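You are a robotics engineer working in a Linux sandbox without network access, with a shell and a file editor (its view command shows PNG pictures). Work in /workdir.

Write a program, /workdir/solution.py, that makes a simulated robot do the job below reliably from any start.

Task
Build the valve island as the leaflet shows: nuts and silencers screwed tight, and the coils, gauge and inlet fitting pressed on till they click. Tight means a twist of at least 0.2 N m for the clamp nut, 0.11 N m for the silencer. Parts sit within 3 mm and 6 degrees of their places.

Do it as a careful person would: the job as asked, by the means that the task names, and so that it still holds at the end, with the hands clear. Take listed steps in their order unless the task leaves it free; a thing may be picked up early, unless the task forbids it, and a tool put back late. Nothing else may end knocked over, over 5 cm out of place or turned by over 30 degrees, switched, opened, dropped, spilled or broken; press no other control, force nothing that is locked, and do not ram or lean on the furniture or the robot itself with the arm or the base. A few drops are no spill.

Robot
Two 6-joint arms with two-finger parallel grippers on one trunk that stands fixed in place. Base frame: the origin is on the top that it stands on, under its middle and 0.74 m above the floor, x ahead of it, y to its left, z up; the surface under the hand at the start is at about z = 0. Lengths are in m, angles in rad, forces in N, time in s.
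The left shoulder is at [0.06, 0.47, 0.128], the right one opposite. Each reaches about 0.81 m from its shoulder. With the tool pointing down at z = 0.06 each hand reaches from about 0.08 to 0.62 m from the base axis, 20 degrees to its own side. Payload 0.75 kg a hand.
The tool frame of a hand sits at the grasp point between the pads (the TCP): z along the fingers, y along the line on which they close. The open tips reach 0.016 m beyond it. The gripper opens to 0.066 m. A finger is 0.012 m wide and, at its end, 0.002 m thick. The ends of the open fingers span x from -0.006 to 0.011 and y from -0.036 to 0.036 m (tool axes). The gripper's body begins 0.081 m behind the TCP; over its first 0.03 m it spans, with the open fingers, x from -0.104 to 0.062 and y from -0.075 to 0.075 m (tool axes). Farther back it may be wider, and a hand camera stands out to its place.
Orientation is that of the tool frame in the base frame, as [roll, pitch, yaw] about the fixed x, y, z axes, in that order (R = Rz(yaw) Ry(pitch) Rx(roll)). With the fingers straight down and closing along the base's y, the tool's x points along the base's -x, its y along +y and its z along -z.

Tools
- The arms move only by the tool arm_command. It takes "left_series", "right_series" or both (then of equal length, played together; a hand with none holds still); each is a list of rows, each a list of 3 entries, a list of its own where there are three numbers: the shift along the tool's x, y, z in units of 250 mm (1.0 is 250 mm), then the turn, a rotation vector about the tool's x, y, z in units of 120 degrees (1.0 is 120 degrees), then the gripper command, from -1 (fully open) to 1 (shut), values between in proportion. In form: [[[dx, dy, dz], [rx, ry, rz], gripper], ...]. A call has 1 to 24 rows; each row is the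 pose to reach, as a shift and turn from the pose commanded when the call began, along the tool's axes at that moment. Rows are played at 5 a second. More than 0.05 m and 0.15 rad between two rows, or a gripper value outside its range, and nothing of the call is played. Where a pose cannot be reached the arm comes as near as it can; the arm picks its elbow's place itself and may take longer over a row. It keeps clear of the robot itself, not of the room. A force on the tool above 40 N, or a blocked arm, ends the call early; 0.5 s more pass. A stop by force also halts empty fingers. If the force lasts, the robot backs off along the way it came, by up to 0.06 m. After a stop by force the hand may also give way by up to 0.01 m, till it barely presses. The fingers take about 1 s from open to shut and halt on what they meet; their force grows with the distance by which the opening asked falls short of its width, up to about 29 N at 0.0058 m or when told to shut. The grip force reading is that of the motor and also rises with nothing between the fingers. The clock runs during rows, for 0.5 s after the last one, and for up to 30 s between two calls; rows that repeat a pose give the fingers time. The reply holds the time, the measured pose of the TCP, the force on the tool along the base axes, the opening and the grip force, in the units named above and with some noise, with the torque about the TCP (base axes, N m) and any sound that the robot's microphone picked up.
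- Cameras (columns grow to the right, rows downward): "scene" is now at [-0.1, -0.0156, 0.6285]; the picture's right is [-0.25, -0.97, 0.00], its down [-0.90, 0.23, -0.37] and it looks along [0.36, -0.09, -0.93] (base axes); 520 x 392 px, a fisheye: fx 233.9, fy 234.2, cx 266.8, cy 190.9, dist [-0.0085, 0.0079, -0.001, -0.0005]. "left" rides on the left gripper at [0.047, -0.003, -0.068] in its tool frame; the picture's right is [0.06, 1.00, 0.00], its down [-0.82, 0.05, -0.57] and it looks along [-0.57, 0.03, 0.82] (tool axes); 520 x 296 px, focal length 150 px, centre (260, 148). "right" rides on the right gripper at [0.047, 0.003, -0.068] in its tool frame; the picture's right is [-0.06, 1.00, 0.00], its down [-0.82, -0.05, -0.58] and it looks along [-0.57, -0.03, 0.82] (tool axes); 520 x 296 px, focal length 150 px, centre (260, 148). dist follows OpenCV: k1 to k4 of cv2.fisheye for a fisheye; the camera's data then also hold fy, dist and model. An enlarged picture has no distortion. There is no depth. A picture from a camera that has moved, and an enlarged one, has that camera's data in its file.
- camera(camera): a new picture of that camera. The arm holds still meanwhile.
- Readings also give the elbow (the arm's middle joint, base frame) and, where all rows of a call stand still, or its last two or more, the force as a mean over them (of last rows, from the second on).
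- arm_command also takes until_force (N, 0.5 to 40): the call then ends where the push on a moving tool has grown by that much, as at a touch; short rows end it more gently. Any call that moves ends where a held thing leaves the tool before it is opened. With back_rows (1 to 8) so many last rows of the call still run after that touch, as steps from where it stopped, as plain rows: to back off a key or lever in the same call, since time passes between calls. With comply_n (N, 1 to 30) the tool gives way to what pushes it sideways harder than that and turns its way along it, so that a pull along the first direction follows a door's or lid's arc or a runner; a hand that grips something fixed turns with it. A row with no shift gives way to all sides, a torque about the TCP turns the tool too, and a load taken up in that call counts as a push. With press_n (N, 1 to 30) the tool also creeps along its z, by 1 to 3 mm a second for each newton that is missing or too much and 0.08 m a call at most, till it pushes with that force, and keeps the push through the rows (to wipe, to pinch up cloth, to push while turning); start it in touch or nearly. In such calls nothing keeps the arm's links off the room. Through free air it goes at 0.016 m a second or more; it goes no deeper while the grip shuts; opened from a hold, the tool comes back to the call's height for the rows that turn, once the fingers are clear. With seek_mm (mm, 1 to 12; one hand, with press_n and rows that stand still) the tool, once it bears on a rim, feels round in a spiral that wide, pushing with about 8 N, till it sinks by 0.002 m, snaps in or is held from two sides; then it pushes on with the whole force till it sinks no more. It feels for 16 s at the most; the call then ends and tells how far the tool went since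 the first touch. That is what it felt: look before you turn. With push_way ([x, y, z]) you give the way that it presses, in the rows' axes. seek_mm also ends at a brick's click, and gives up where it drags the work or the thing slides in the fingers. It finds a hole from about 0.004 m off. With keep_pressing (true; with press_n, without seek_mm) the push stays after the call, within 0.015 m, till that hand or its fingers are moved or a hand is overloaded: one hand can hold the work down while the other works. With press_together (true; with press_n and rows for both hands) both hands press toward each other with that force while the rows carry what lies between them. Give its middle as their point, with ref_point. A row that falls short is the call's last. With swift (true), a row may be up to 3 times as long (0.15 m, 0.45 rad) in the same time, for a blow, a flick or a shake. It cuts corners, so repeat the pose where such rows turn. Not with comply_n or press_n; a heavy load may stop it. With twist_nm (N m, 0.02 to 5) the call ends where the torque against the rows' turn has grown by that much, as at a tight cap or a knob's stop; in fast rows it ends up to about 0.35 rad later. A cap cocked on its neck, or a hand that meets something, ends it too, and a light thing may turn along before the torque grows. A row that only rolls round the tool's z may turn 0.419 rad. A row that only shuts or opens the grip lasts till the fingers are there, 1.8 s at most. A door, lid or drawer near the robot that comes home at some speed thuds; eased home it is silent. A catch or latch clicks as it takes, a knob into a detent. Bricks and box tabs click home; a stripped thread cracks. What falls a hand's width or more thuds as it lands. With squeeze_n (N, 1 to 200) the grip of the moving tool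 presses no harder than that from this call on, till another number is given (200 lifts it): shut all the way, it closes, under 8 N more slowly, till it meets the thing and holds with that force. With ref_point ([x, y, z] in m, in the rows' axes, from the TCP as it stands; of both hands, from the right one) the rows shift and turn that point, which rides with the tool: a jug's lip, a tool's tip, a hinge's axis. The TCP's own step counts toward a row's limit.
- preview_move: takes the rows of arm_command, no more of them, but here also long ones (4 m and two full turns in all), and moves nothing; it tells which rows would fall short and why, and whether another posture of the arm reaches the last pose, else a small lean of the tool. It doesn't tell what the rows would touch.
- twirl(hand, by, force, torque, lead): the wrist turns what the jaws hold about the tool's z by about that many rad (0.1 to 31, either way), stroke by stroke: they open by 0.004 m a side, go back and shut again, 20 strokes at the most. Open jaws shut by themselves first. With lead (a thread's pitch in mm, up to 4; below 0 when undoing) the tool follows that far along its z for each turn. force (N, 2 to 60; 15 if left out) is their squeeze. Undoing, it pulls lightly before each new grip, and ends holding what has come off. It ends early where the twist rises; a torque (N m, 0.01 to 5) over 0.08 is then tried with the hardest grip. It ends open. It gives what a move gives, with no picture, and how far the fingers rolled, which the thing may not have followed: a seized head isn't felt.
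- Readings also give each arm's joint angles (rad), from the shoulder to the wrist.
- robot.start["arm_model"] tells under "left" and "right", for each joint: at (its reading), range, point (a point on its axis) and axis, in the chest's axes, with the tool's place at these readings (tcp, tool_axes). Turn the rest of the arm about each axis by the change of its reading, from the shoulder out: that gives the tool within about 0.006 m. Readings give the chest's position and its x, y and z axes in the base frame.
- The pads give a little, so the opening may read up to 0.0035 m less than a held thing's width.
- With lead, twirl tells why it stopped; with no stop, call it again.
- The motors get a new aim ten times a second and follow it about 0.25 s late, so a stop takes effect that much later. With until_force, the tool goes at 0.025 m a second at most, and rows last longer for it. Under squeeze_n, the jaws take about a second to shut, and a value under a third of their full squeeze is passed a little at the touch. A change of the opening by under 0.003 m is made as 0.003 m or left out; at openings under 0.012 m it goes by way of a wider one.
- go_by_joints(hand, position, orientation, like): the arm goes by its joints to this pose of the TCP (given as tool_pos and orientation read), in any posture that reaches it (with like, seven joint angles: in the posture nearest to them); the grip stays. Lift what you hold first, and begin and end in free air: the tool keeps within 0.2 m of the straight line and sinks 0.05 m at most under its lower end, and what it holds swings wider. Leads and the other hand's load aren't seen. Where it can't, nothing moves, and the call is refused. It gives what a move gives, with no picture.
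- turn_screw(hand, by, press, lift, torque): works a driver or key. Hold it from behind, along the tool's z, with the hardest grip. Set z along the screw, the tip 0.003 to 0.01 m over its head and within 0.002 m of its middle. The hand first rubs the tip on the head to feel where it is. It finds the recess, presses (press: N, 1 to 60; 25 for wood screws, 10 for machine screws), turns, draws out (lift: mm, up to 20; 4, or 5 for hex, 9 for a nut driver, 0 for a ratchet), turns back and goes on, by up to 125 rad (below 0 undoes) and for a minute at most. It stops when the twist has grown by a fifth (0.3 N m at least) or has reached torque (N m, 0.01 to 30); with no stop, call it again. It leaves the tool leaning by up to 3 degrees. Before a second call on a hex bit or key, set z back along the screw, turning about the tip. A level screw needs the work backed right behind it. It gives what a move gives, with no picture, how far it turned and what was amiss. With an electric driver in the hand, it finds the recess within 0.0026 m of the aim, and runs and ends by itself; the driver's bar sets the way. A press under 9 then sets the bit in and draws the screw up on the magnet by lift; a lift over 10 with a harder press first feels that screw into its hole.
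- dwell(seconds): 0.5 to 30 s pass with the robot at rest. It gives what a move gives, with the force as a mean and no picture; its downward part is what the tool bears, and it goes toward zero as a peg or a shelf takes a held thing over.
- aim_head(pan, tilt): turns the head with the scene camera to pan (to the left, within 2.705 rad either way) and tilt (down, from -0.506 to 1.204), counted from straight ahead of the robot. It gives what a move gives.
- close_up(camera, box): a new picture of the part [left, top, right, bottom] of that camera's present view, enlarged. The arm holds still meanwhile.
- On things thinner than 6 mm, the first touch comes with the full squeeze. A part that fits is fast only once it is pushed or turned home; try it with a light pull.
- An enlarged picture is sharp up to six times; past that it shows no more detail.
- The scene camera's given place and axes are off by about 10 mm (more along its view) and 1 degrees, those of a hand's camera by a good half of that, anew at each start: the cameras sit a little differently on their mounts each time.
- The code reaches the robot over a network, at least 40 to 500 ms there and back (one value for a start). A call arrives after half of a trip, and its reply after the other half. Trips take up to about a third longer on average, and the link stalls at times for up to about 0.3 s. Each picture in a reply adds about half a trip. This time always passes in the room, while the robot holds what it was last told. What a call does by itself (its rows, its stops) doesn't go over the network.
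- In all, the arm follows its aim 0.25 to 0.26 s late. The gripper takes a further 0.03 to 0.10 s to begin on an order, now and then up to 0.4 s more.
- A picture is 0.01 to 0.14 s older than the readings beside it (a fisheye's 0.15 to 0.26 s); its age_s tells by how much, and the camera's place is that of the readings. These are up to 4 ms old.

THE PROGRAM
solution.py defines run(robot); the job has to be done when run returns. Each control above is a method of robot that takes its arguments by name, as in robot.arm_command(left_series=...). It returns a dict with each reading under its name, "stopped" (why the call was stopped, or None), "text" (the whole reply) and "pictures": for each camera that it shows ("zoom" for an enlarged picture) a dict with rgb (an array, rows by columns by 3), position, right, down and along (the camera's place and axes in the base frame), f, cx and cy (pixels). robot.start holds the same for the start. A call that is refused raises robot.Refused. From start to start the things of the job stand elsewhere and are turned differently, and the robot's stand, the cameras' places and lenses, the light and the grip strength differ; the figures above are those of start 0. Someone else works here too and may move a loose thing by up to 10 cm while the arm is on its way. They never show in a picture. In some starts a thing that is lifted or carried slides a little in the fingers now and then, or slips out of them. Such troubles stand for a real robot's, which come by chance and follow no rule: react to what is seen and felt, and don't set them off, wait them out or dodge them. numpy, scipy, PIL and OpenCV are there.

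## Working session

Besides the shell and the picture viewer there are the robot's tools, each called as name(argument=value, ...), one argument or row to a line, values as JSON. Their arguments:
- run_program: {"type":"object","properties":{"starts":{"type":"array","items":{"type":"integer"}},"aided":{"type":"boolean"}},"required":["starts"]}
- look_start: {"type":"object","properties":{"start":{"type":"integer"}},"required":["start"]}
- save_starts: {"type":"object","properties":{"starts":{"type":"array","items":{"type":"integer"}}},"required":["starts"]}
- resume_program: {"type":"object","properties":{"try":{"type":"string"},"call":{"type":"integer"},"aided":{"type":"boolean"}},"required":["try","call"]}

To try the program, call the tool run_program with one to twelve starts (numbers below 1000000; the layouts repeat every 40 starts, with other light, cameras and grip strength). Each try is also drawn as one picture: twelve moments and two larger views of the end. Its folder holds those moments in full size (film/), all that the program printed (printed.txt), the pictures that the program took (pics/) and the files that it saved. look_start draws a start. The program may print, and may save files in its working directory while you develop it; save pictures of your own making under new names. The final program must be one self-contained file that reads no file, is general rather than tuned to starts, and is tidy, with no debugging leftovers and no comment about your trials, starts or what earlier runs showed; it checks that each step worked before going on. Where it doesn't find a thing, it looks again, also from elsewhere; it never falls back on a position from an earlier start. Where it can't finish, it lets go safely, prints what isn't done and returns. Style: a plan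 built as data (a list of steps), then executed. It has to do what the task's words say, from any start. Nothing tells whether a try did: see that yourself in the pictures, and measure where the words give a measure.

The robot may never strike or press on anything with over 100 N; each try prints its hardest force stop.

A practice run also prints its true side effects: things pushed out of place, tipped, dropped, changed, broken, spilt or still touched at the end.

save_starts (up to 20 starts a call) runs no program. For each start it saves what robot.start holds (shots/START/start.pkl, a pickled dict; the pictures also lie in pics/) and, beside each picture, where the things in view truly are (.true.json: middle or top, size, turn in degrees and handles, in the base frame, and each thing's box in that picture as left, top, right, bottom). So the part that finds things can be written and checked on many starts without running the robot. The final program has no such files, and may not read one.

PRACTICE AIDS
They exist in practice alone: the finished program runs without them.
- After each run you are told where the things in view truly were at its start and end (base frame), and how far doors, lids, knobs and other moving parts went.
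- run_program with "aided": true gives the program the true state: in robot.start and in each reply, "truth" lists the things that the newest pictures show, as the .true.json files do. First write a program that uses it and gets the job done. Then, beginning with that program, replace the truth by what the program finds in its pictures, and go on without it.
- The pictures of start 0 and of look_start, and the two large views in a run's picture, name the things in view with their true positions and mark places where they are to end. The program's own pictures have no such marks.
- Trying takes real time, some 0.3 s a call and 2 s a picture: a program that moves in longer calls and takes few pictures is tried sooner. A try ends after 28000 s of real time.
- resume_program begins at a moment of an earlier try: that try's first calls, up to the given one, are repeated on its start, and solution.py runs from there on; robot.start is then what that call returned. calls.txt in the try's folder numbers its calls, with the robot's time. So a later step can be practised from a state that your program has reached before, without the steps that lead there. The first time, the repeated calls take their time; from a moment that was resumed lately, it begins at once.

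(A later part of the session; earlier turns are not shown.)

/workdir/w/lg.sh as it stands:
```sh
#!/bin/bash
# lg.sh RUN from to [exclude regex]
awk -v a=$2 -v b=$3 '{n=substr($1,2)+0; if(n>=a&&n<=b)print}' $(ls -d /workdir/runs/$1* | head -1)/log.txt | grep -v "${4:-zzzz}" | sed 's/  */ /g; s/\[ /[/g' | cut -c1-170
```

```bash
cd /workdir; cat src/80_observer.py
```

```text
# ---------------------------------------------------------------- looking around

HEAD_TILT = 1.1
SURVEY_TILES = [(xs, (y - 0.2, y + 0.2)) for xs in ((-0.04, 0.35), (0.32, 0.74)) for y in (0.19, -0.19, 0.57, -0.57)]
STUDY_VIEWS = (     # how far from the manifold's middle, lean, roll, opening
    (0.03, -0.2, 0.0, 0.066), (0.05, 0.1, 1.0, 0.066), (0.06, -0.1, -1.3, 0.03),
    (0.08, 0.15, -2.2, 0.066), (-0.04, 0.3, 0.0, 0.045), (0.0, -0.2, 2.0, 0.03))
NO_LOAD = np.zeros((0, 3))


def fisheye_pixels(picture, points):
    local = apply(inv(camera_pose(picture)), points)
    radius = np.hypot(local[:, 0], local[:, 1]) + 1e-9
    angle = np.arctan2(radius, local[:, 2])
    angle = angle * np.polyval([*picture["dist"][::-1], 1], angle ** 2)
    return local[:, :2] * (angle / radius)[:, None] * (picture["f"], picture["fy"]) + (picture["cx"], picture["cy"])


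class Observer:
    """Keeps the picture of the bench up to date."""

    def __init__(self, robot):
        self.link = Link(robot)
        self.arms = [Arm(self.link, side) for side in SHOULDERS]
        self.bench = Bench()
        self.pan, self.head_correction, self.head_eye = 0.0, np.eye(4), np.array([-0.1, 0, 0.63])

    def park(self, arm):
        T = pose(pointing_down(0), arm.shoulder + (0.22, 0, 0.21))
        if gap(arm.tool, T)[0] > 0.04:
            known = self.bench.manifold is not None
            arm.run(safe_way(arm, self.bench, T, NO_LOAD) if known else [arm.solve(T)])

    def travel(self, arm, T, load=NO_LOAD):
        for other in self.arms:
            if other is not arm:
                self.park(other)
        arm.run(safe_way(arm, self.bench, T, load), hold=1)
        for slack in (3 * MM, 5 * MM, 7 * MM):
            if gap(arm.tool, T)[0] > slack:
                arm.line(T, hold=1)
        if gap(arm.tool, T)[0] > 15 * MM:
            raise Setback(f"the {arm.side} arm does not get there")

    def head_views(self, pan):
        for arm in self.arms:
            self.park(arm)
        self.link.call("aim_head", pan=pan, tilt=HEAD_TILT)
        whole, views = self.link.picture("scene"), []
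        limit = np.array(whole["rgb"].shape[1::-1])
        for xs, ys in SURVEY_TILES:
            uv = fisheye_pixels(whole, cuboid(xs, ys, (0,)))
            picture = self.link.picture("scene", (*np.maximum(uv.min(0), 0), *np.minimum(uv.max(0), limit)))
            views.append(View.of(picture, self.link.gains["scene"], camera_pose(picture)))
        return views

    def prepare(self):
        """Finds the fixtures, learns the arms' errors from them, and finds the parts."""
        for pan in (0.0, 0.3, -0.3):
            views = self.head_views(pan)
            seen = self.bench.find_fixtures(plan_view(views))
            if seen is not None:
                break
        else:
            raise Setback("the manifold is not in sight")
        self.pan = pan
        self.bench.find_leaflet(plan_view(views))
        for arm in self.arms:
            self.study(arm)
        self.head_correction = self.bench.manifold @ inv(seen)
        self.survey(views)

    def survey(self, views=None):
        """Brings the list of loose parts up to date from the head camera."""
        bench = self.bench
        plan = plan_view([view.at(self.head_correction @ view.T) for view in views or self.head_views(self.pan)])
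        bench.strays, self.head_eye = [], plan.eye
        bench.loose = [part for part in bench.loose if self.still_there(plan, part)]
        bench.strays = bench.find_parts(plan, plan, [piece for arm in self.arms for piece in arm.pieces()])
        DEV.show("survey", plan, Shape.union(bench.members()), Fit(np.eye(4), len(bench.loose)))  #dev
        DEV.say("survey", [(p.kind.name, round(float(p.score), 2)) for p in bench.loose if p.score < .6], "missing", [k.name for k, n in bench.missing().items() if n > 0], "strays", np.round(bench.strays, 3).tolist())  #dev

    def still_there(self, plan, part):
        kind = part.kind
        blockers = self.bench.solids(part.middle, 0.07 + kind.radius, part)
        fit = locate([plan], kind.shape, kind.centre, [part.T], 0.012, grain_for(kind), ON_SUPPORT, blockers, 1, 1.2)
        return fit.score > LEAST_SCORE

    def search(self, kind, last_seen):
        """Looks for a missing part with the head, then from close by: at likely places first, then all over."""
        bench, missing = self.bench, self.bench.missing()[kind]
        self.survey()
        places = [*bench.strays, last_seen, *apply(bench.manifold, cuboid((-0.32, -0.1, 0.1, 0.32), (0.05 * np.sign(bench.manifold[0, 1]),), (0,)))]
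        if not any(part.kind is kind for part in bench.loose):
            places += sorted(cuboid((0.08, 0.24, 0.4, 0.56), np.linspace(-0.64, 0.64, 9), (0,)), key=lambda p: norm(p - last_seen))
        for place in places:
            if bench.missing()[kind] < max(missing, 1) and any(part.kind is kind for part in bench.loose):
                return
            self.inspect(place * (1, 1, 0))
        bench.refuted = []

    def inspect(self, place):
        """Looks for the missing parts around a place with a hand's camera."""
        bench, around = self.bench, Surroundings(self.bench)
        choices = [(arm, self.view_pose(arm, place, lean, roll, 0.24), abs(lean) + 0.3 * abs(roll))
                   for arm in self.arms for lean in (-0.7, -0.4, 0, 0.3, 0.6) for roll in (0, -1.5, 1.5)]
        solids, spots = bench.solids(place, 0.2), place + cuboid(*[np.linspace(-0.08, 0.08, 17)] * 2, (0.006,))
        spots = spots[distance_to(solids, spots) > 3 * MM]
        weights = 1 + 10 * hidden(solids, self.head_eye, spots)
        costs = [cost + arm.effort(T) + 5 * norm(arm.shoulder - T[:3, 3])
                 + 8 * weights @ hidden(solids, (T @ arm.mount())[:3, 3], spots) / (weights.sum() + 1) for arm, T, cost in choices]
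        for arm, T, _ in (choices[k] for k in np.argsort(costs) if np.isfinite(costs[k])):
            if min(around.palm_room(T), around.arm_room(arm, T), around.finger_room(T, FULL_OPENING)) > 0.02:
                arm.grip = FULL_OPENING
                self.travel(arm, T)
                view = arm.look(ball(place, 0.1))
                bench.strays = [stray for stray in bench.strays if norm(stray - place) > 0.03]
                bench.find_parts(plan_view([view]), view, arm.pieces()[:2])
                DEV.show("inspect", view, Shape.union(bench.members()), Fit(np.eye(4), len(bench.loose)))  #dev
                return

    @staticmethod
    def view_pose(arm, spot, lean, roll, height):
        """A tool pose, within reach if possible, in which the camera sees a spot from a height above it."""
        outward = unit((spot - arm.shoulder) * (1, 1, 0))
        R = pointing_down(np.arctan2(outward[1], outward[0]), lean) @ rot(EZ * roll)
        sight = R @ unit(arm.mount()[:3, 2] + 2.5 * EZ)
        T = pose(R, spot + sight * height / sight[2] - R @ arm.mount()[:3, 3])
        while not np.isfinite(arm.effort(T)) and norm((T[:3, 3] - arm.shoulder)[:2]) > 0.3:
            T = shift(*(-0.02 * outward)) @ T
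        return T

    def study(self, arm):
        """Looks at the manifold from several sides to learn how the arm and its camera truly stand."""
        for along, lean, roll, opening in STUDY_VIEWS:
            spot = self.bench.manifold[:3, 3] + unit(arm.shoulder * EY) * along
            arm.grip = opening
            arm.run([arm.solve(self.view_pose(arm, spot, lean, roll, 0.215))], hold=4)
            self.learn(arm, arm.look())
        arm.grip = FULL_OPENING
        self.park(arm)

    def learn(self, arm, view):
        arm.study_fingers(view)
        fit = search_island(view, self.bench.island(), self.bench.manifold, arm.fingers(view))
        DEV.raw("study", [view], fit, arm.fingers(view), installed=[], prior=self.bench.manifold, pivot=np.zeros(3))  #dev
        DEV.show("study", view, MANIFOLD, fit, arm.fingers(view))  #dev
        if fit.edges > 0.72 and fit.seen > 300:
            arm.note(view, fit, np.zeros(3))
        self.bench.manifold = calibrate(self.arms, self.bench.manifold)

    def sight_island(self, arm, view, near, blockers):
        """The manifold's pose as this hand's camera has it, most exact near a point."""
        T, shape = self.bench.manifold, self.bench.island()
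        pivot, blockers = apply(inv(T), near), np.concatenate([blockers, arm.fingers(view)])
        spread, views = [0.003] * 3 + [0.5 * DEG] * 3, [view]
        fit = refine(views, shape, arm.drift @ T, (3, 2.2, 1.4, 0.9, 0.6), spread, blockers, pivot, T)
        if fit.seen < 600:
            views.append(arm.look().at(view.T))
            fit = refine(views, shape, arm.drift @ T, (4, 3, 2, 1.2, 0.7), spread, blockers, pivot, T)
        if fit.edges < 0.7:
            starts = [shift(*step) @ T for step in ball(np.zeros(3), 4 * MM)]
            fits = [refine(views, shape, U, (4, 3, 2, 1.2, 0.7), spread, blockers, pivot, T) for U in starts]
            fit = max(fits + [fit], key=lambda f: f.edges)
        DEV.raw("island", views, fit, blockers, installed=[(p.kind.name, p.T) for p in self.bench.installed], prior=T, pivot=pivot)  #dev
        DEV.show("island", view, shape, fit, blockers)  #dev
        DEV.say("island", len(views), fit.edges, fit.seen, (apply(fit.T, pivot) - near) / MM, rotvec(fit.T @ inv(T)) / DEG)  #dev
        if fit.edges < 0.45 or fit.edges * fit.seen < 60:
            raise Setback("the manifold is not seen well enough")
        arm.drift = fit.T @ inv(T)
        return fit.T

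    def sight_loose(self, arm, part, step):
        """Looks at a part and notes where it is; returns its pose as this hand's camera has it, or None if it is gone."""
        kind, seat = part.kind, self.bench.manifold @ step.T
        if norm(part.middle - apply(seat, kind.centre)) < step.slide * MM + 0.035:
            view = arm.look(ball(apply(seat, kind.centre), min(kind.radius, 0.06) + 0.035))
            self.sight_island(arm, view, seat[:3, 3], moved_solids(kind.shape.solid, seat))
            fit = self.sight_seated(arm, view.at(inv(arm.drift) @ view.T), part, step)
            if fit.score < LEAST_SCORE - 0.05:
                return None
            part.T = fit.T
            return arm.drift @ fit.T
        fit = self.sight_part(arm, arm.look(ball(part.middle, kind.radius + 0.018)), part)
        if fit.score < LEAST_SCORE:
            self.bench.refuted.append((kind, part.middle))
            return None
        T = inv(self.sight_neighbours(arm, part, fit.T)) @ fit.T
        part.T = shift(z=min(np.subtract(self.bench.floors_for(part), kind.lowest(T)), key=abs)) @ T
        return fit.T

    def sight_seated(self, arm, view, part, step):
        """Finds a part on its seat or part way down to it, else anywhere close by."""
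        kind, seat = part.kind, self.bench.manifold @ step.T
        blockers = np.concatenate([self.bench.solids(seat[:3, 3], 0.12 + kind.radius, part), arm.fingers(view)])
        turns = np.arange(3 if 4 < kind.turns < 24 else 1) * 2 * np.pi / kind.turns / 3
        spread = [0.5 * MM, 0.5 * MM, 2 * MM, 1.5 * DEG, 1.5 * DEG, 1 if kind.turns > 2 else 1.5 * DEG]
        fits = [refine([view], kind.shape, shift(z=height * MM) @ seat @ spin(turn), (2.2, 1.5, 1, 0.6), spread, blockers, kind.centre)
                for height in np.arange(0, step.slide + 1, 3.5) for turn in turns]
        fit = max(fits, key=lambda f: f.score - 2.5 * abs(apply(f.T, kind.centre)[2] - part.middle[2]))
        fit.T = read_dial(view, kind, kind.nearest(fit.T, part.T))
        DEV.raw("result", [view], fit, blockers, kind=kind.name, seat=step.T, prior=seat)  #dev
        DEV.show("seated", view, kind.shape, fit, blockers)  #dev
        DEV.say("seated", kind.name, fit.score, DEV.mmdeg(inv(seat) @ fit.T), np.round([f.score for f in fits], 2))  #dev
        if fit.score < 0.7:
            other = self.sight_part(arm, view, part)
            fit = other if other.score > fit.score + 0.06 else fit
        return fit

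    def sight_neighbours(self, arm, part, seen):
        """How far off this hand's camera has the things that stand close to a part, which it sees at a pose."""
        kind, outline = part.kind, apply(part.T, part.kind.corners)
        things = self.bench.fixtures() + [(p.kind.shape, p.T) for p in self.bench.loose if p is not part]
        close = [(shape, T) for shape, T in things if distance_to(shape.solid, apply(inv(T), outline)).min() < 0.035]
        if not close:
            return np.eye(4)
        view, shape, spread = arm.look(), Shape.union(close), [0.008, 0.008, 0.004, DEG, DEG, 1.5 * DEG]
        blockers = np.concatenate([arm.fingers(view), moved_solids(kind.shape.solid, seen)])
        starts = [shift(*(apply(seen, kind.centre) - part.middle) * share) for share in (0, 1)]
        fit = max((refine([view], shape, T, (5, 3.5, 2.5, 1.6, 1.1), spread, blockers, part.middle) for T in starts), key=lambda f: f.edges)
        DEV.show("near", view, shape, fit, blockers)  #dev
        DEV.say("neighbours", len(close), fit.edges, fit.seen, (apply(fit.T, part.middle) - part.middle) / MM, rotvec(fit.T) / DEG)  #dev
        return fit.T if fit.edges > 0.5 and fit.seen > 60 else np.eye(4)

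    def sight_part(self, arm, view, part):
        """Finds a loose part again close to where it should be."""
        kind, middle = part.kind, part.middle
        blockers = np.concatenate([self.bench.solids(middle, 0.12 + kind.radius, part), arm.fingers(view)])
        spread = [0.02, 0.02, 3 * MM, 2 * DEG, 2 * DEG, 1]
        poses = [shift(*middle) @ spin(k * 8 * DEG) @ shift(*-middle) @ part.T for k in (0, -1, 1)]
        floors = self.bench.floors_for(part)

        def grounded(fit):
            return fit if np.abs(np.subtract(floors, kind.lowest(fit.T))).min() < 0.014 else Fit(part.T, 0.0)

        fit = grounded(locate([view], kind.shape, kind.centre, poses, 0.014, grain_for(kind), spread, blockers, 3))
        for (search, enough), floor in itertools.product(((locate_resting, 0.8), (locate_tumbled, 0.7)), floors):
            if fit.score < (enough if floor == floors[0] else 0.6) and (search is locate_resting or fit.score > 0.3):
                pixel = view.project(middle + EZ * (floor - kind.lowest(part.T)))
                other = grounded(search([view], kind, pixel, floor, 0.02, blockers))
                fit = other if other.score > fit.score + 0.02 else fit
        views = [view] + self.sight_eyelets(arm, view, kind, fit, spread, blockers, kind.centre)
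        fit.T = read_dial(view, kind, kind.nearest(fit.T, part.T))
        DEV.raw("part", views, fit, blockers, kind=kind.name, prior=part.T)  #dev
        DEV.show(kind.name, views[-1], kind.shape, fit, blockers)  #dev
        DEV.say("part", kind.name, fit.score, (apply(fit.T, kind.centre) - middle) / MM, "low", kind.lowest(fit.T) / MM)  #dev
        return fit

    def sight_held(self, arm, view, hold):
        """Measures anew how the part sits between the fingers."""
        kind, view, fingers = hold.part.kind, view.at(arm.mount()), finger_solids(arm.opening + 0.001)
        spread, pivot = [4 * MM, 1 * MM, 4 * MM, 2 * DEG, 6 * DEG, 4 * DEG], apply(inv(hold.T), EZ * 0.008)
        sight = unit(apply(hold.T, pivot) - view.eye)

        def merit(fit):     # a pose that shows few edges is borne out more easily
            return fit.score + 0.2 * np.log(fit.seen + 1) - 0.12 * np.arccos(min(fit.T[:3, 2] @ hold.T[:3, 2], 1))

        starts = [hold.T @ spin(turn * DEG) for turn in ((0, 20, -20) if kind.turns == 6 else (0,))]
        fit = max((refine([view], kind.shape, T, (2.5, 1.8, 1.2, 0.8, 0.5, 0.4), spread, fingers, pivot) for T in starts), key=merit)
        for enough, turns in ((0.82, range(-30, 31, 6)), (0.58, [*range(-78, -30, 6), *range(36, 79, 6)])):
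            if fit.score < enough:
                poses = [shift(*(sight * depth + EZ * 0.008)) @ spin(turn * DEG, EY) @ shift(z=-0.008) @ hold.T
                         for depth in (-0.005, 0, 0.005) for turn in turns]
                other = locate([view], kind.shape, pivot, poses, 0.012, 0.7 * MM, spread, fingers, 4, 0.4, sight)
                fit = other if merit(other) > merit(fit) + 0.02 else fit
        views = [view] + self.sight_eyelets(arm, view, kind, fit, spread, fingers, pivot)
        DEV.raw("held", views, fit, fingers, kind=kind.name, prior=hold.T, opening=arm.opening)  #dev
        DEV.show("held", views[-1], kind.shape, fit, fingers)  #dev
        DEV.say("held", fit.score, (apply(fit.T, pivot) - apply(hold.T, pivot)) / MM, rotvec(fit.T @ inv(hold.T)) / DEG)  #dev
        if fit.score > 0.45:
            hold.T = read_dial(view, kind, kind.nearest(fit.T, hold.T))
        return fit.score

    @staticmethod
    def sight_eyelets(arm, view, kind, fit, spread, blockers, pivot):
        """Corrects a fit along the part's length by enlarged pictures of its holes; returns these pictures."""
        wide, to_base = View.of(arm.lens, np.ones(3), view.T), arm.tool @ arm.mount() @ inv(view.T)
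        holes = [apply(fit.T, eyelet) for eyelet in kind.eyelets if fit.score > 0.4]
        zooms = [arm.look(apply(to_base, ball(hole, 0.025))).at(view.T) for hole in holes if wide.shows(wide.project(hole), -5)]

        def borne_out(T):
            checks = [judge(zoom, T, *visible(kind.shape, T, zoom, blockers), apply(T, pivot)) for zoom in zooms]
            return sum(check.edges * check.seen for check in checks) * (0.88 + 0.12 * (gap(T, fit.T)[0] < 3 * MM))

        if zooms:
            poses = [refine([view] + zooms, kind.shape, fit.T @ shift(x), (2.6, 2, 1.4, 0.9, 0.6), spread, blockers, pivot).T
                     for x in np.linspace(-0.014, 0.014, 9)]
            DEV.say("eyelet", np.round([borne_out(T) for T in poses]), np.round([(inv(fit.T) @ T)[0, 3] / MM for T in poses]))  #dev
            fit.T = max(poses, key=borne_out)
        return zooms
```

```bash
cd /workdir; for s in 18 19 20 21 23 24 25 26 27 30 31; do echo "== $s"; awk '/STEP 10 /{p=1} /STEP 11 |STEP 18 /{p=0} p' runs/029_start$s/log.txt | grep -E "hop|settled|lowered|FELT|RESULT|SETBACK| off " | awk '/hop/{h=$0;next} /settled/{s=$0;next} /off /{if(!l){next}} /lowered/{if(!l){print h; print s}; l=1} {print} /RESULT|SETBACK/{exit}' | sed 's/  */ /g; s/\[ /[/g; s/^\[[0-9]* [0-9]*s\]//; s/checked.*//' | cut -c1-100 | awk '/lowered/{n++; if(n>3 && n%3) next} {print}'; done
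```

```text
== 18
 hop clamp bar left cost 0.16 legs 1 slant 0.0 
 settled 4 [-0.89 1.08 25.5 0.14 -0.19 0.18]
 lowered -1.82 [-0.14 0.67 21.59 0.14 -0.37 0.06] [-1.4 1.7 -1.6]
 lowered -1.43 [0.36 0.8 19.88 0.25 -0.37 0.06] [4.3 -8.6 -2.3]
 lowered 0.19 [0.05 0.38 19.39 0.15 -0.3 0.34] [1.8 -1.6 -1.2]
 lowered -0.02 [1.1 0.56 8.49 -0.02 -0.59 0.21] [-0.4 0.4 1.8]
 lowered 1.92 [-0.44 -0.17 0.41 -0.13 -0.48 0.08] [-0.6 0.9 1.5]
 off [1.25 -0.27 -0.16 -0.3 0.54 0.12]
 RESULT clamp bar [0.17 0.3 -1.23 -0.08 -0.82 0.14] TRUE [286 50 75] y-90 t0
== 19
 hop clamp bar right cost 1.13 legs 1 slant 0.0 
 settled 2 [-0.06 0.42 29.29 -0.16 -0.4 0.04]
 lowered 1.08 [0.39 -0. 28.03 -0.17 -0.63 0.01] [-0.8 -1.5 -2.7]
 lowered 2.36 [-0.01 -0.1 26.93 -0.17 -0.63 -0. ] [0.1 -0.2 -1.1]
 lowered 4.34 [0.72 -0.21 26.55 -0.17 -0.75 0.05] [1. 3.7 0.4]
 FELT [0.63 1.12 3.4 -0.42 -1.83 0.08]
 off [-1.51 0.64 0.07 -0.86 -0.67 -0.14]
 RESULT clamp bar [-0.13 -0.73 1.4 0.31 -0.93 -0.16] TRUE [235 50 75] y90 t0
== 20
 hop clamp bar right cost 0.1 legs 1 slant 0.0 
 settled 1 [0.03 0.08 28.02 -0.08 0.12 0.15]
 lowered 1.09 [0.51 0.73 26.93 0.15 -0.17 -0.02] [0.6 0.7 -0.4]
 lowered 1.86 [-0.13 -0.28 25.54 -0.3 0.01 -0.14] [0.1 -0.1 -0.3]
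 lowered 1.93 [0.42 0.49 23.43 0.03 -0.17 -0.03] [0.7 1.2 1.5]
 FELT [1.17 -0.59 -0.51 -1.45 -1.18 1.27]
 off [0.1 0.76 -0.11 -0.85 -0.41 0.04]
 RESULT clamp bar [-0.06 -0.67 0.03 -0.1 0.18 0.14] TRUE [285 -99 75] y-90 t0
== 21
 hop clamp bar left cost 1.06 legs 1 slant 15.0 
 settled 1 [0.24 -0.63 28.02 0.12 0.26 0.13]
 lowered 1.66 [-0.28 -0.81 27.52 0.12 0.32 0.13] [0.3 -1.2 -0.5]
 lowered 2.03 [-0.09 -1. 25.73 0.12 0.32 0.23] [0.4 -1.6 -0.3]
 lowered 2.73 [0.25 -0.69 24.22 0.12 0.21 0.22] [1.5 -1.2 -0.5]
 FELT [2.5 1.16 6.97 -0.16 2.07 -0.11]
 lowered 1.22 [-0.44 -0.13 -0.44 0.09 1.97 -0.23] [-2. 4.6 4.7]
 off [-0.77 0.86 -0.07 -0.19 -0.49 -0.01]
 RESULT clamp bar [0.16 -0.58 0.01 0.9 -0.16 -0.15] TRUE [286 -50 75] y90 t0
== 23
 SETBACK no hand could take the clamp bar where it lay
== 24
 hop clamp bar left cost 1.08 legs 1 slant 15.0 
 settled 1 [-0.76 0.05 27.65 0.21 0.15 0.12]
 lowered 1.37 [0.01 1.03 26.87 0.38 0.02 -0.04] [0.8 -2.4 -4.4]
 lowered -0.51 [1.04 -0.69 22.86 0.09 -0.09 0.68] [-3.8 5.9 -3.1]
 lowered 1.66 [0.18 -0.42 23. 0.11 0.17 0.27] [-0.3 1.1 -0.1]
 FELT [0.17 -0.36 15.79 0.12 0.46 0.28]
 lowered -0.4 [0.2 -0.14 14.61 0.01 0.46 0.3 ] [0.1 1.2 2.9]
 off [6.51 -1.2 14.3 -0.41 3.22 0.61]
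 SETBACK the clamp bar does not go down to its seat
== 25
 hop clamp bar right cost 0.08 legs 1 slant 0.0 
 settled 4 [0.52 -0.33 25.57 -0.04 0.02 -0.1 ]
 lowered -1.6 [-0.76 0.51 21.88 0.09 0.25 -0.16] [0.1 1.7 0.4]
 lowered -0.97 [-0.51 0.17 20.38 -0.15 0.07 -0.44] [-0.5 -2. -1. ]
 lowered 0.75 [-0.49 0.21 19.97 0.02 -0.04 -0.44] [-2.8 -6.2 -1. ]
 lowered 1.86 [-0.01 -0.08 14.18 -0.03 -0.05 -0.78] [1. 1.4 2.5]
 lowered 2.46 [0.83 -0.29 8.78 -0.39 -0.56 -0.66] [2. 2.7 5.6]
 off [-0.63 0.85 9.84 0.54 7.97 -0.12]
 off [-0.9 0.78 9.99 0.59 7.91 -0.11]
 off [-0.65 0.61 9.9 -0.78 7.65 -0.02]
 RESULT clamp bar [-0. -0.95 7.25 0.33 -4.31 -0.15] TRUE [285 -99 85] y90 t8
== 26
 SETBACK no hand could take the clamp bar where it lay
== 27
 hop clamp bar right cost 0.19 legs 1 slant 0.0 
 settled 4 [-0.2 -1.66 25.36 -0.39 -0.43 -0.16]
 lowered -2.41 [-0.81 -0.45 20.88 -0.28 -0.54 -0.19] [2.7 2.3 -0.2]
 lowered -0.44 [-0.81 -0.55 20.78 -0.28 -0.54 -0.19] [-1. -4.1 -2.6]
 lowered 0.4 [-0.5 -0.71 19.55 -0.57 -0.31 -0.42] [-0.4 -2.5 -0.6]
 lowered 1.71 [-0.67 -0.22 10.02 -0.07 -0.18 -0.21] [-0.1 -1.7 6. ]
 off [14.27 0.81 7.75 -0.37 -1.27 0.06]
 SETBACK the clamp bar does not go down to its seat
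== 30
 hop clamp bar right cost 0.17 legs 1 slant 0.0 
 settled 0 [0.2 0.11 27.18 0.37 0.03 -0.32]
 lowered -0.38 [-0.2 -1.22 24.35 0.24 0.03 -0.34] [-1. 0.5 0.7]
 lowered 0.85 [0.51 -0.87 23.15 0.13 -0.07 -0.47] [1.4 1. 2. ]
 lowered 1.89 [0.95 -0.99 21.75 0.12 -0.19 -0.37] [0.1 0.1 3.5]
 lowered 2.02 [1.2 -0.54 14.25 0.04 -0.34 -0.43] [0.4 2.2 2.3]
 lowered 4.45 [0.87 -0.67 9.66 -0.63 -0.82 -0.39] [-1.6 -1.9 9.9]
 off [3.11 -1.54 9.24 0.51 -8.17 -0.76]
 off [3.25 0.07 9.19 0.88 -7.93 -0.05]
 off [3.45 -0.02 9.08 1. -7.61 -0.34]
 RESULT clamp bar [-0.62 -0.35 11.2 -1.09 5.98 -0.3 ] TRUE [286 -101 85] y90 t8
== 31
 SETBACK no hand could take the clamp bar where it lay
```

```bash
cd /workdir; cat w/sh.py; ls runs/029_start30/dbg | awk -F_ '$1>=895 && $1<=935' | tr '\n' ' '; w/lg.sh 029_start30 895 945 saved | cut -c1-140
```

```text
import sys,glob,re,os
from PIL import Image
# sh.py RUNPREFIX cols scale regex [from to]
run=sorted(glob.glob(f'/workdir/runs/{sys.argv[1]}*'))[0]; cols=int(sys.argv[2]); sc=float(sys.argv[3])
fs=[f for f in sorted(glob.glob(run+'/dbg/*.jpg')) if re.search(sys.argv[4],os.path.basename(f)) and (len(sys.argv)<6 or int(sys.argv[5])<=int(os.path.basename(f)[:4])<=int(sys.argv[6]))][:24]
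if os.path.exists('/workdir/w/c.png'): os.remove('/workdir/w/c.png')
ims=[Image.open(f) for f in fs]; ims=[i.resize((int(i.width*sc),int(i.height*sc)),Image.LANCZOS) for i in ims]
w=max(i.width for i in ims); h=max(i.height for i in ims); W=Image.new('RGB',(w*cols,h*((len(ims)+cols-1)//cols)))
for k,i in enumerate(ims): W.paste(i,((k%cols)*w,(k//cols)*h))
W.save('/workdir/w/c.png'); print(len(ims))
0900_143_held.jpg 0900_144_island.jpg 0904_145_held.jpg 0904_146_island.jpg 0916_147_held.jpg 0916_148_island.jpg 0919_149_held.jpg 0919_150_island.jpg 0922_151_held.jpg 0922_152_island.jpg 0926_153_island.jpg 0926_154_seated.jpg 0929_155_island.jpg 0929_156_seated.jpg [895 1085s] gripped 17.5 18.0 32.9
[900 1092s] eyelet [72. 88. 89. 206. 207. 206. 123. 121. 110.] [-17. -10. -10. -2. -1. -1. 3. 4. 10.]
[900 1092s] held 0.81 [1.74 0.09 -2.43] [0.38 0.07 -0.31]
[900 1092s] island 1 0.82 946.81 [0.42 -0.52 -0.09] [-0.21 -0.51 -0.05]
[900 1092s] off [-1.24 -1.12 45.36 0.1 -0.19 0.34]
[902 1098s] settled 1 [0.38 -0.52 31.42 -0.16 -0.16 -0.21]
[904 1098s] eyelet [76. 91. 91. 201. 201. 142. 113. 114. 139.] [-16. -10. -9. -2. -2. -0. 3. 6. 12.]
[904 1098s] held 0.83 [0.43 0.02 -0.18] [-0.55 -0.04 0.03]
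[904 1098s] island 1 0.79 951.87 [0.21 -0.83 0.05] [-0.22 -0.36 -0.1 ]
[904 1098s] off [-0.68 -1.37 31.34 0.23 -0.23 -0.22]
[905 1100s] settled 0 [0.2 0.11 27.18 0.37 0.03 -0.32]
[906 1101s] lowered -0.38 [-0.2 -1.22 24.35 0.24 0.03 -0.34] [-1. 0.5 0.7]
[907 1102s] lowered 0.85 [0.51 -0.87 23.15 0.13 -0.07 -0.47] [1.4 1. 2. ]
[908 1103s] lowered 1.89 [0.95 -0.99 21.75 0.12 -0.19 -0.37] [0.1 0.1 3.5]
[909 1105s] lowered 1.63 [0.85 -0.79 19.05 0.11 -0.18 -0.39] [1.1 -0.9 3. ]
[910 1106s] lowered 1.87 [1.15 -0.8 16.86 0.11 -0.18 -0.4 ] [-0.5 1.2 2.1]
[911 1107s] lowered 2.02 [1.2 -0.54 14.25 0.04 -0.34 -0.43] [0.4 2.2 2.3]
[912 1109s] lowered 2.11 [0.81 -0.72 9.72 -0.21 -0.44 -0.36] [1.7 0.3 5.1]
[913 1110s] lowered 2.2 [0.84 -0.66 9.66 -0.62 -0.7 -0.38] [3.8 6.9 0.2]
[914 1112s] lowered 4.45 [0.87 -0.67 9.66 -0.63 -0.82 -0.39] [-1.6 -1.9 9.9]
[916 1112s] eyelet [76. 96. 96. 215. 215. 215. 129. 130. 125.] [-15. -8. -7. -1. -1. -1. 7. 8. 15.]
[916 1112s] held 0.85 [-1.82 0.02 0.11] [-1.07 -7.42 0.4 ]
[916 1112s] island 1 0.73 925.55 [0.41 -1.19 -0.1 ] [-0.09 -0.5 -0.06]
[916 1112s] off [3.11 -1.54 9.24 0.51 -8.17 -0.76]
[917 1114s] > arm_command {'until_force': 8} stopped in row 4 (right hand): the force on the tool changed by as much as was asked
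[917 1114s] pushed 8 [-2.5, -1.6, -4.6] [284.21 -97.9 95.98]
[919 1114s] eyelet [77. 95. 95. 215. 215. 214. 135. 136. 134.] [-15. -8. -8. -1. -1. -1. 8. 8. 14.]
[919 1114s] held 0.84 [-0.25 0. 0.01] [0.06 0.12 -0.02]
[919 1114s] island 1 0.75 962.59 [0.64 -0.99 0.14] [-0.08 -0.52 -0.06]
[919 1114s] off [3.25 0.07 9.19 0.88 -7.93 -0.05]
[920 1117s] > arm_command {'until_force': 14} stopped in row 5 (right hand): the force on the tool changed by as much as was asked
[920 1117s] pushed 14 [-0.9, -1.0, 1.4] [284.03 -97.8 95.49]
[922 1117s] eyelet [77. 96. 96. 215. 217. 217. 136. 136. 129.] [-14. -8. -8. -1. -1. -0. 8. 8. 14.]
[922 1117s] held 0.85 [-0.16 -0.03 -0.27] [-0.29 0.48 -0.07]
[922 1117s] island 1 0.76 938.87 [0.53 -1.04 -0.2 ] [-0.17 -0.45 -0.07]
[922 1117s] off [3.45 -0.02 9.08 1. -7.61 -0.34]
[926 1122s] island 1 0.79 1703.71 [0.39 -0.72 0.39] [-0.02 -0.09 -0.01]
[926 1122s] seated clamp bar 0.83 [-1.14 -0.44 11.23 9.38 1.7 179.45] [0.77 0.77 0.7 0.77 0.76 0.83 0.82]
[926 1122s] RESULT clamp bar [-0.62 -0.35 11.2 -1.09 5.98 -0.3 ] TRUE [286 -101 85] y90 t8
[926 1122s] SETBACK the clamp bar does not sit at its place
[926 1122s] hop clamp bar right cost 0.66 legs 1 slant 0.0 checked 13 [284.1 -99.65 81.31 5.54 -3.85 89.48] -> [284.54 -100.8 70.09 0. 0. 89
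[929 1131s] island 1 0.79 1651.85 [0.88 0.39 0.19] [-0.16 0.06 -0.13]
[929 1131s] seated clamp bar 0.78 [-0.16 -0.2 9.11 4.58 -0.88 179.84] [0.77 0.78 0.78 0.78 0.64 0.66 0.66]
[929 1131s] hop clamp bar right cost 0.59 legs 1 slant 0.0 checked 7 [284.34 -100.63 79.19 1.84 -2.74 89.74] -> [284.54 -100.8 70.09 0. 0. 8
[931 1135s] at grasp [-0.47 0.43 -1.08 -0.02 -0.11 0.08] [0.7 0.4 2.9]
[932 1136s] gripped 17.5 18.0 32.4
[933 1138s] lowered 4.95 [0.03 -0.01 7.95 -0.34 -3.05 0.18] [-0.4 0.1 13.3]
[934 1139s] lowered 2.32 [0.05 -0.03 7.95 -0.4 -3.11 0.29] [-0.3 -1.4 8.9]
[936 1139s] eyelet [136. 134. 173. 173. 174. 172. 172. 100. 66.] [-14. -14. -0. -0. -0. 0. 0. 22. 30.]
[936 1139s] held 0.81 [0.56 0.31 -1.29] [0.63 3.64 0.47]
[936 1139s] island 1 0.74 871.01 [1.3 0.14 0.26] [-0.17 0.21 -0.15]
[936 1139s] off [2.33 -0.15 9.35 0.17 -6.79 -0.16]
[937 1141s] > arm_command {'until_force': 8} stopped in row 5 (right hand): the force on the tool changed by as much as was asked
[937 1141s] pushed 8 [-0.5, -0.9, -2.9] [284.14 -101.26 96.97]
[939 1141s] eyelet [117. 116. 170. 169. 169. 106. 103. 103. 71.] [6. 6. 0. 0. 1. 18. 18. 19. 30.]
[939 1141s] held 0.81 [-1.18 0.11 -0.47] [-0.03 0.5 0.06]
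[939 1141s] island 1 0.73 813.44 [1.23 0.11 0.15] [-0.23 0.3 -0.13]
[939 1141s] off [1.38 0.55 9.95 -0.01 -7.39 -0.3 ]
[940 1144s] > arm_command {'until_force': 14} stopped in row 5 (right hand): the force on the tool changed by as much as was asked
[940 1144s] pushed 14 [-0.7, -1.3, -3.8] [283.23 -101.25 96.98]
[942 1144s] eyelet [135. 117. 172. 172. 172. 172. 102. 104. 70.] [-14. 9. 0. 0. 0. 1. 20. 20. 24.]
[942 1144s] held 0.81 [0.19 -0.03 0.18] [0.06 -0.23 -0.06]
[942 1144s] island 1 0.74 806.65 [1.08 0.25 0.21] [-0.23 0.27 -0.13]
[942 1144s] off [1.33 0.95 9.92 0.19 -7.17 0.06]
```

```bash
cd /workdir; python3 w/sh.py 029_start30 2 1.3 . 904 926; cp w/c.png w/a.png
```

```text
10
```

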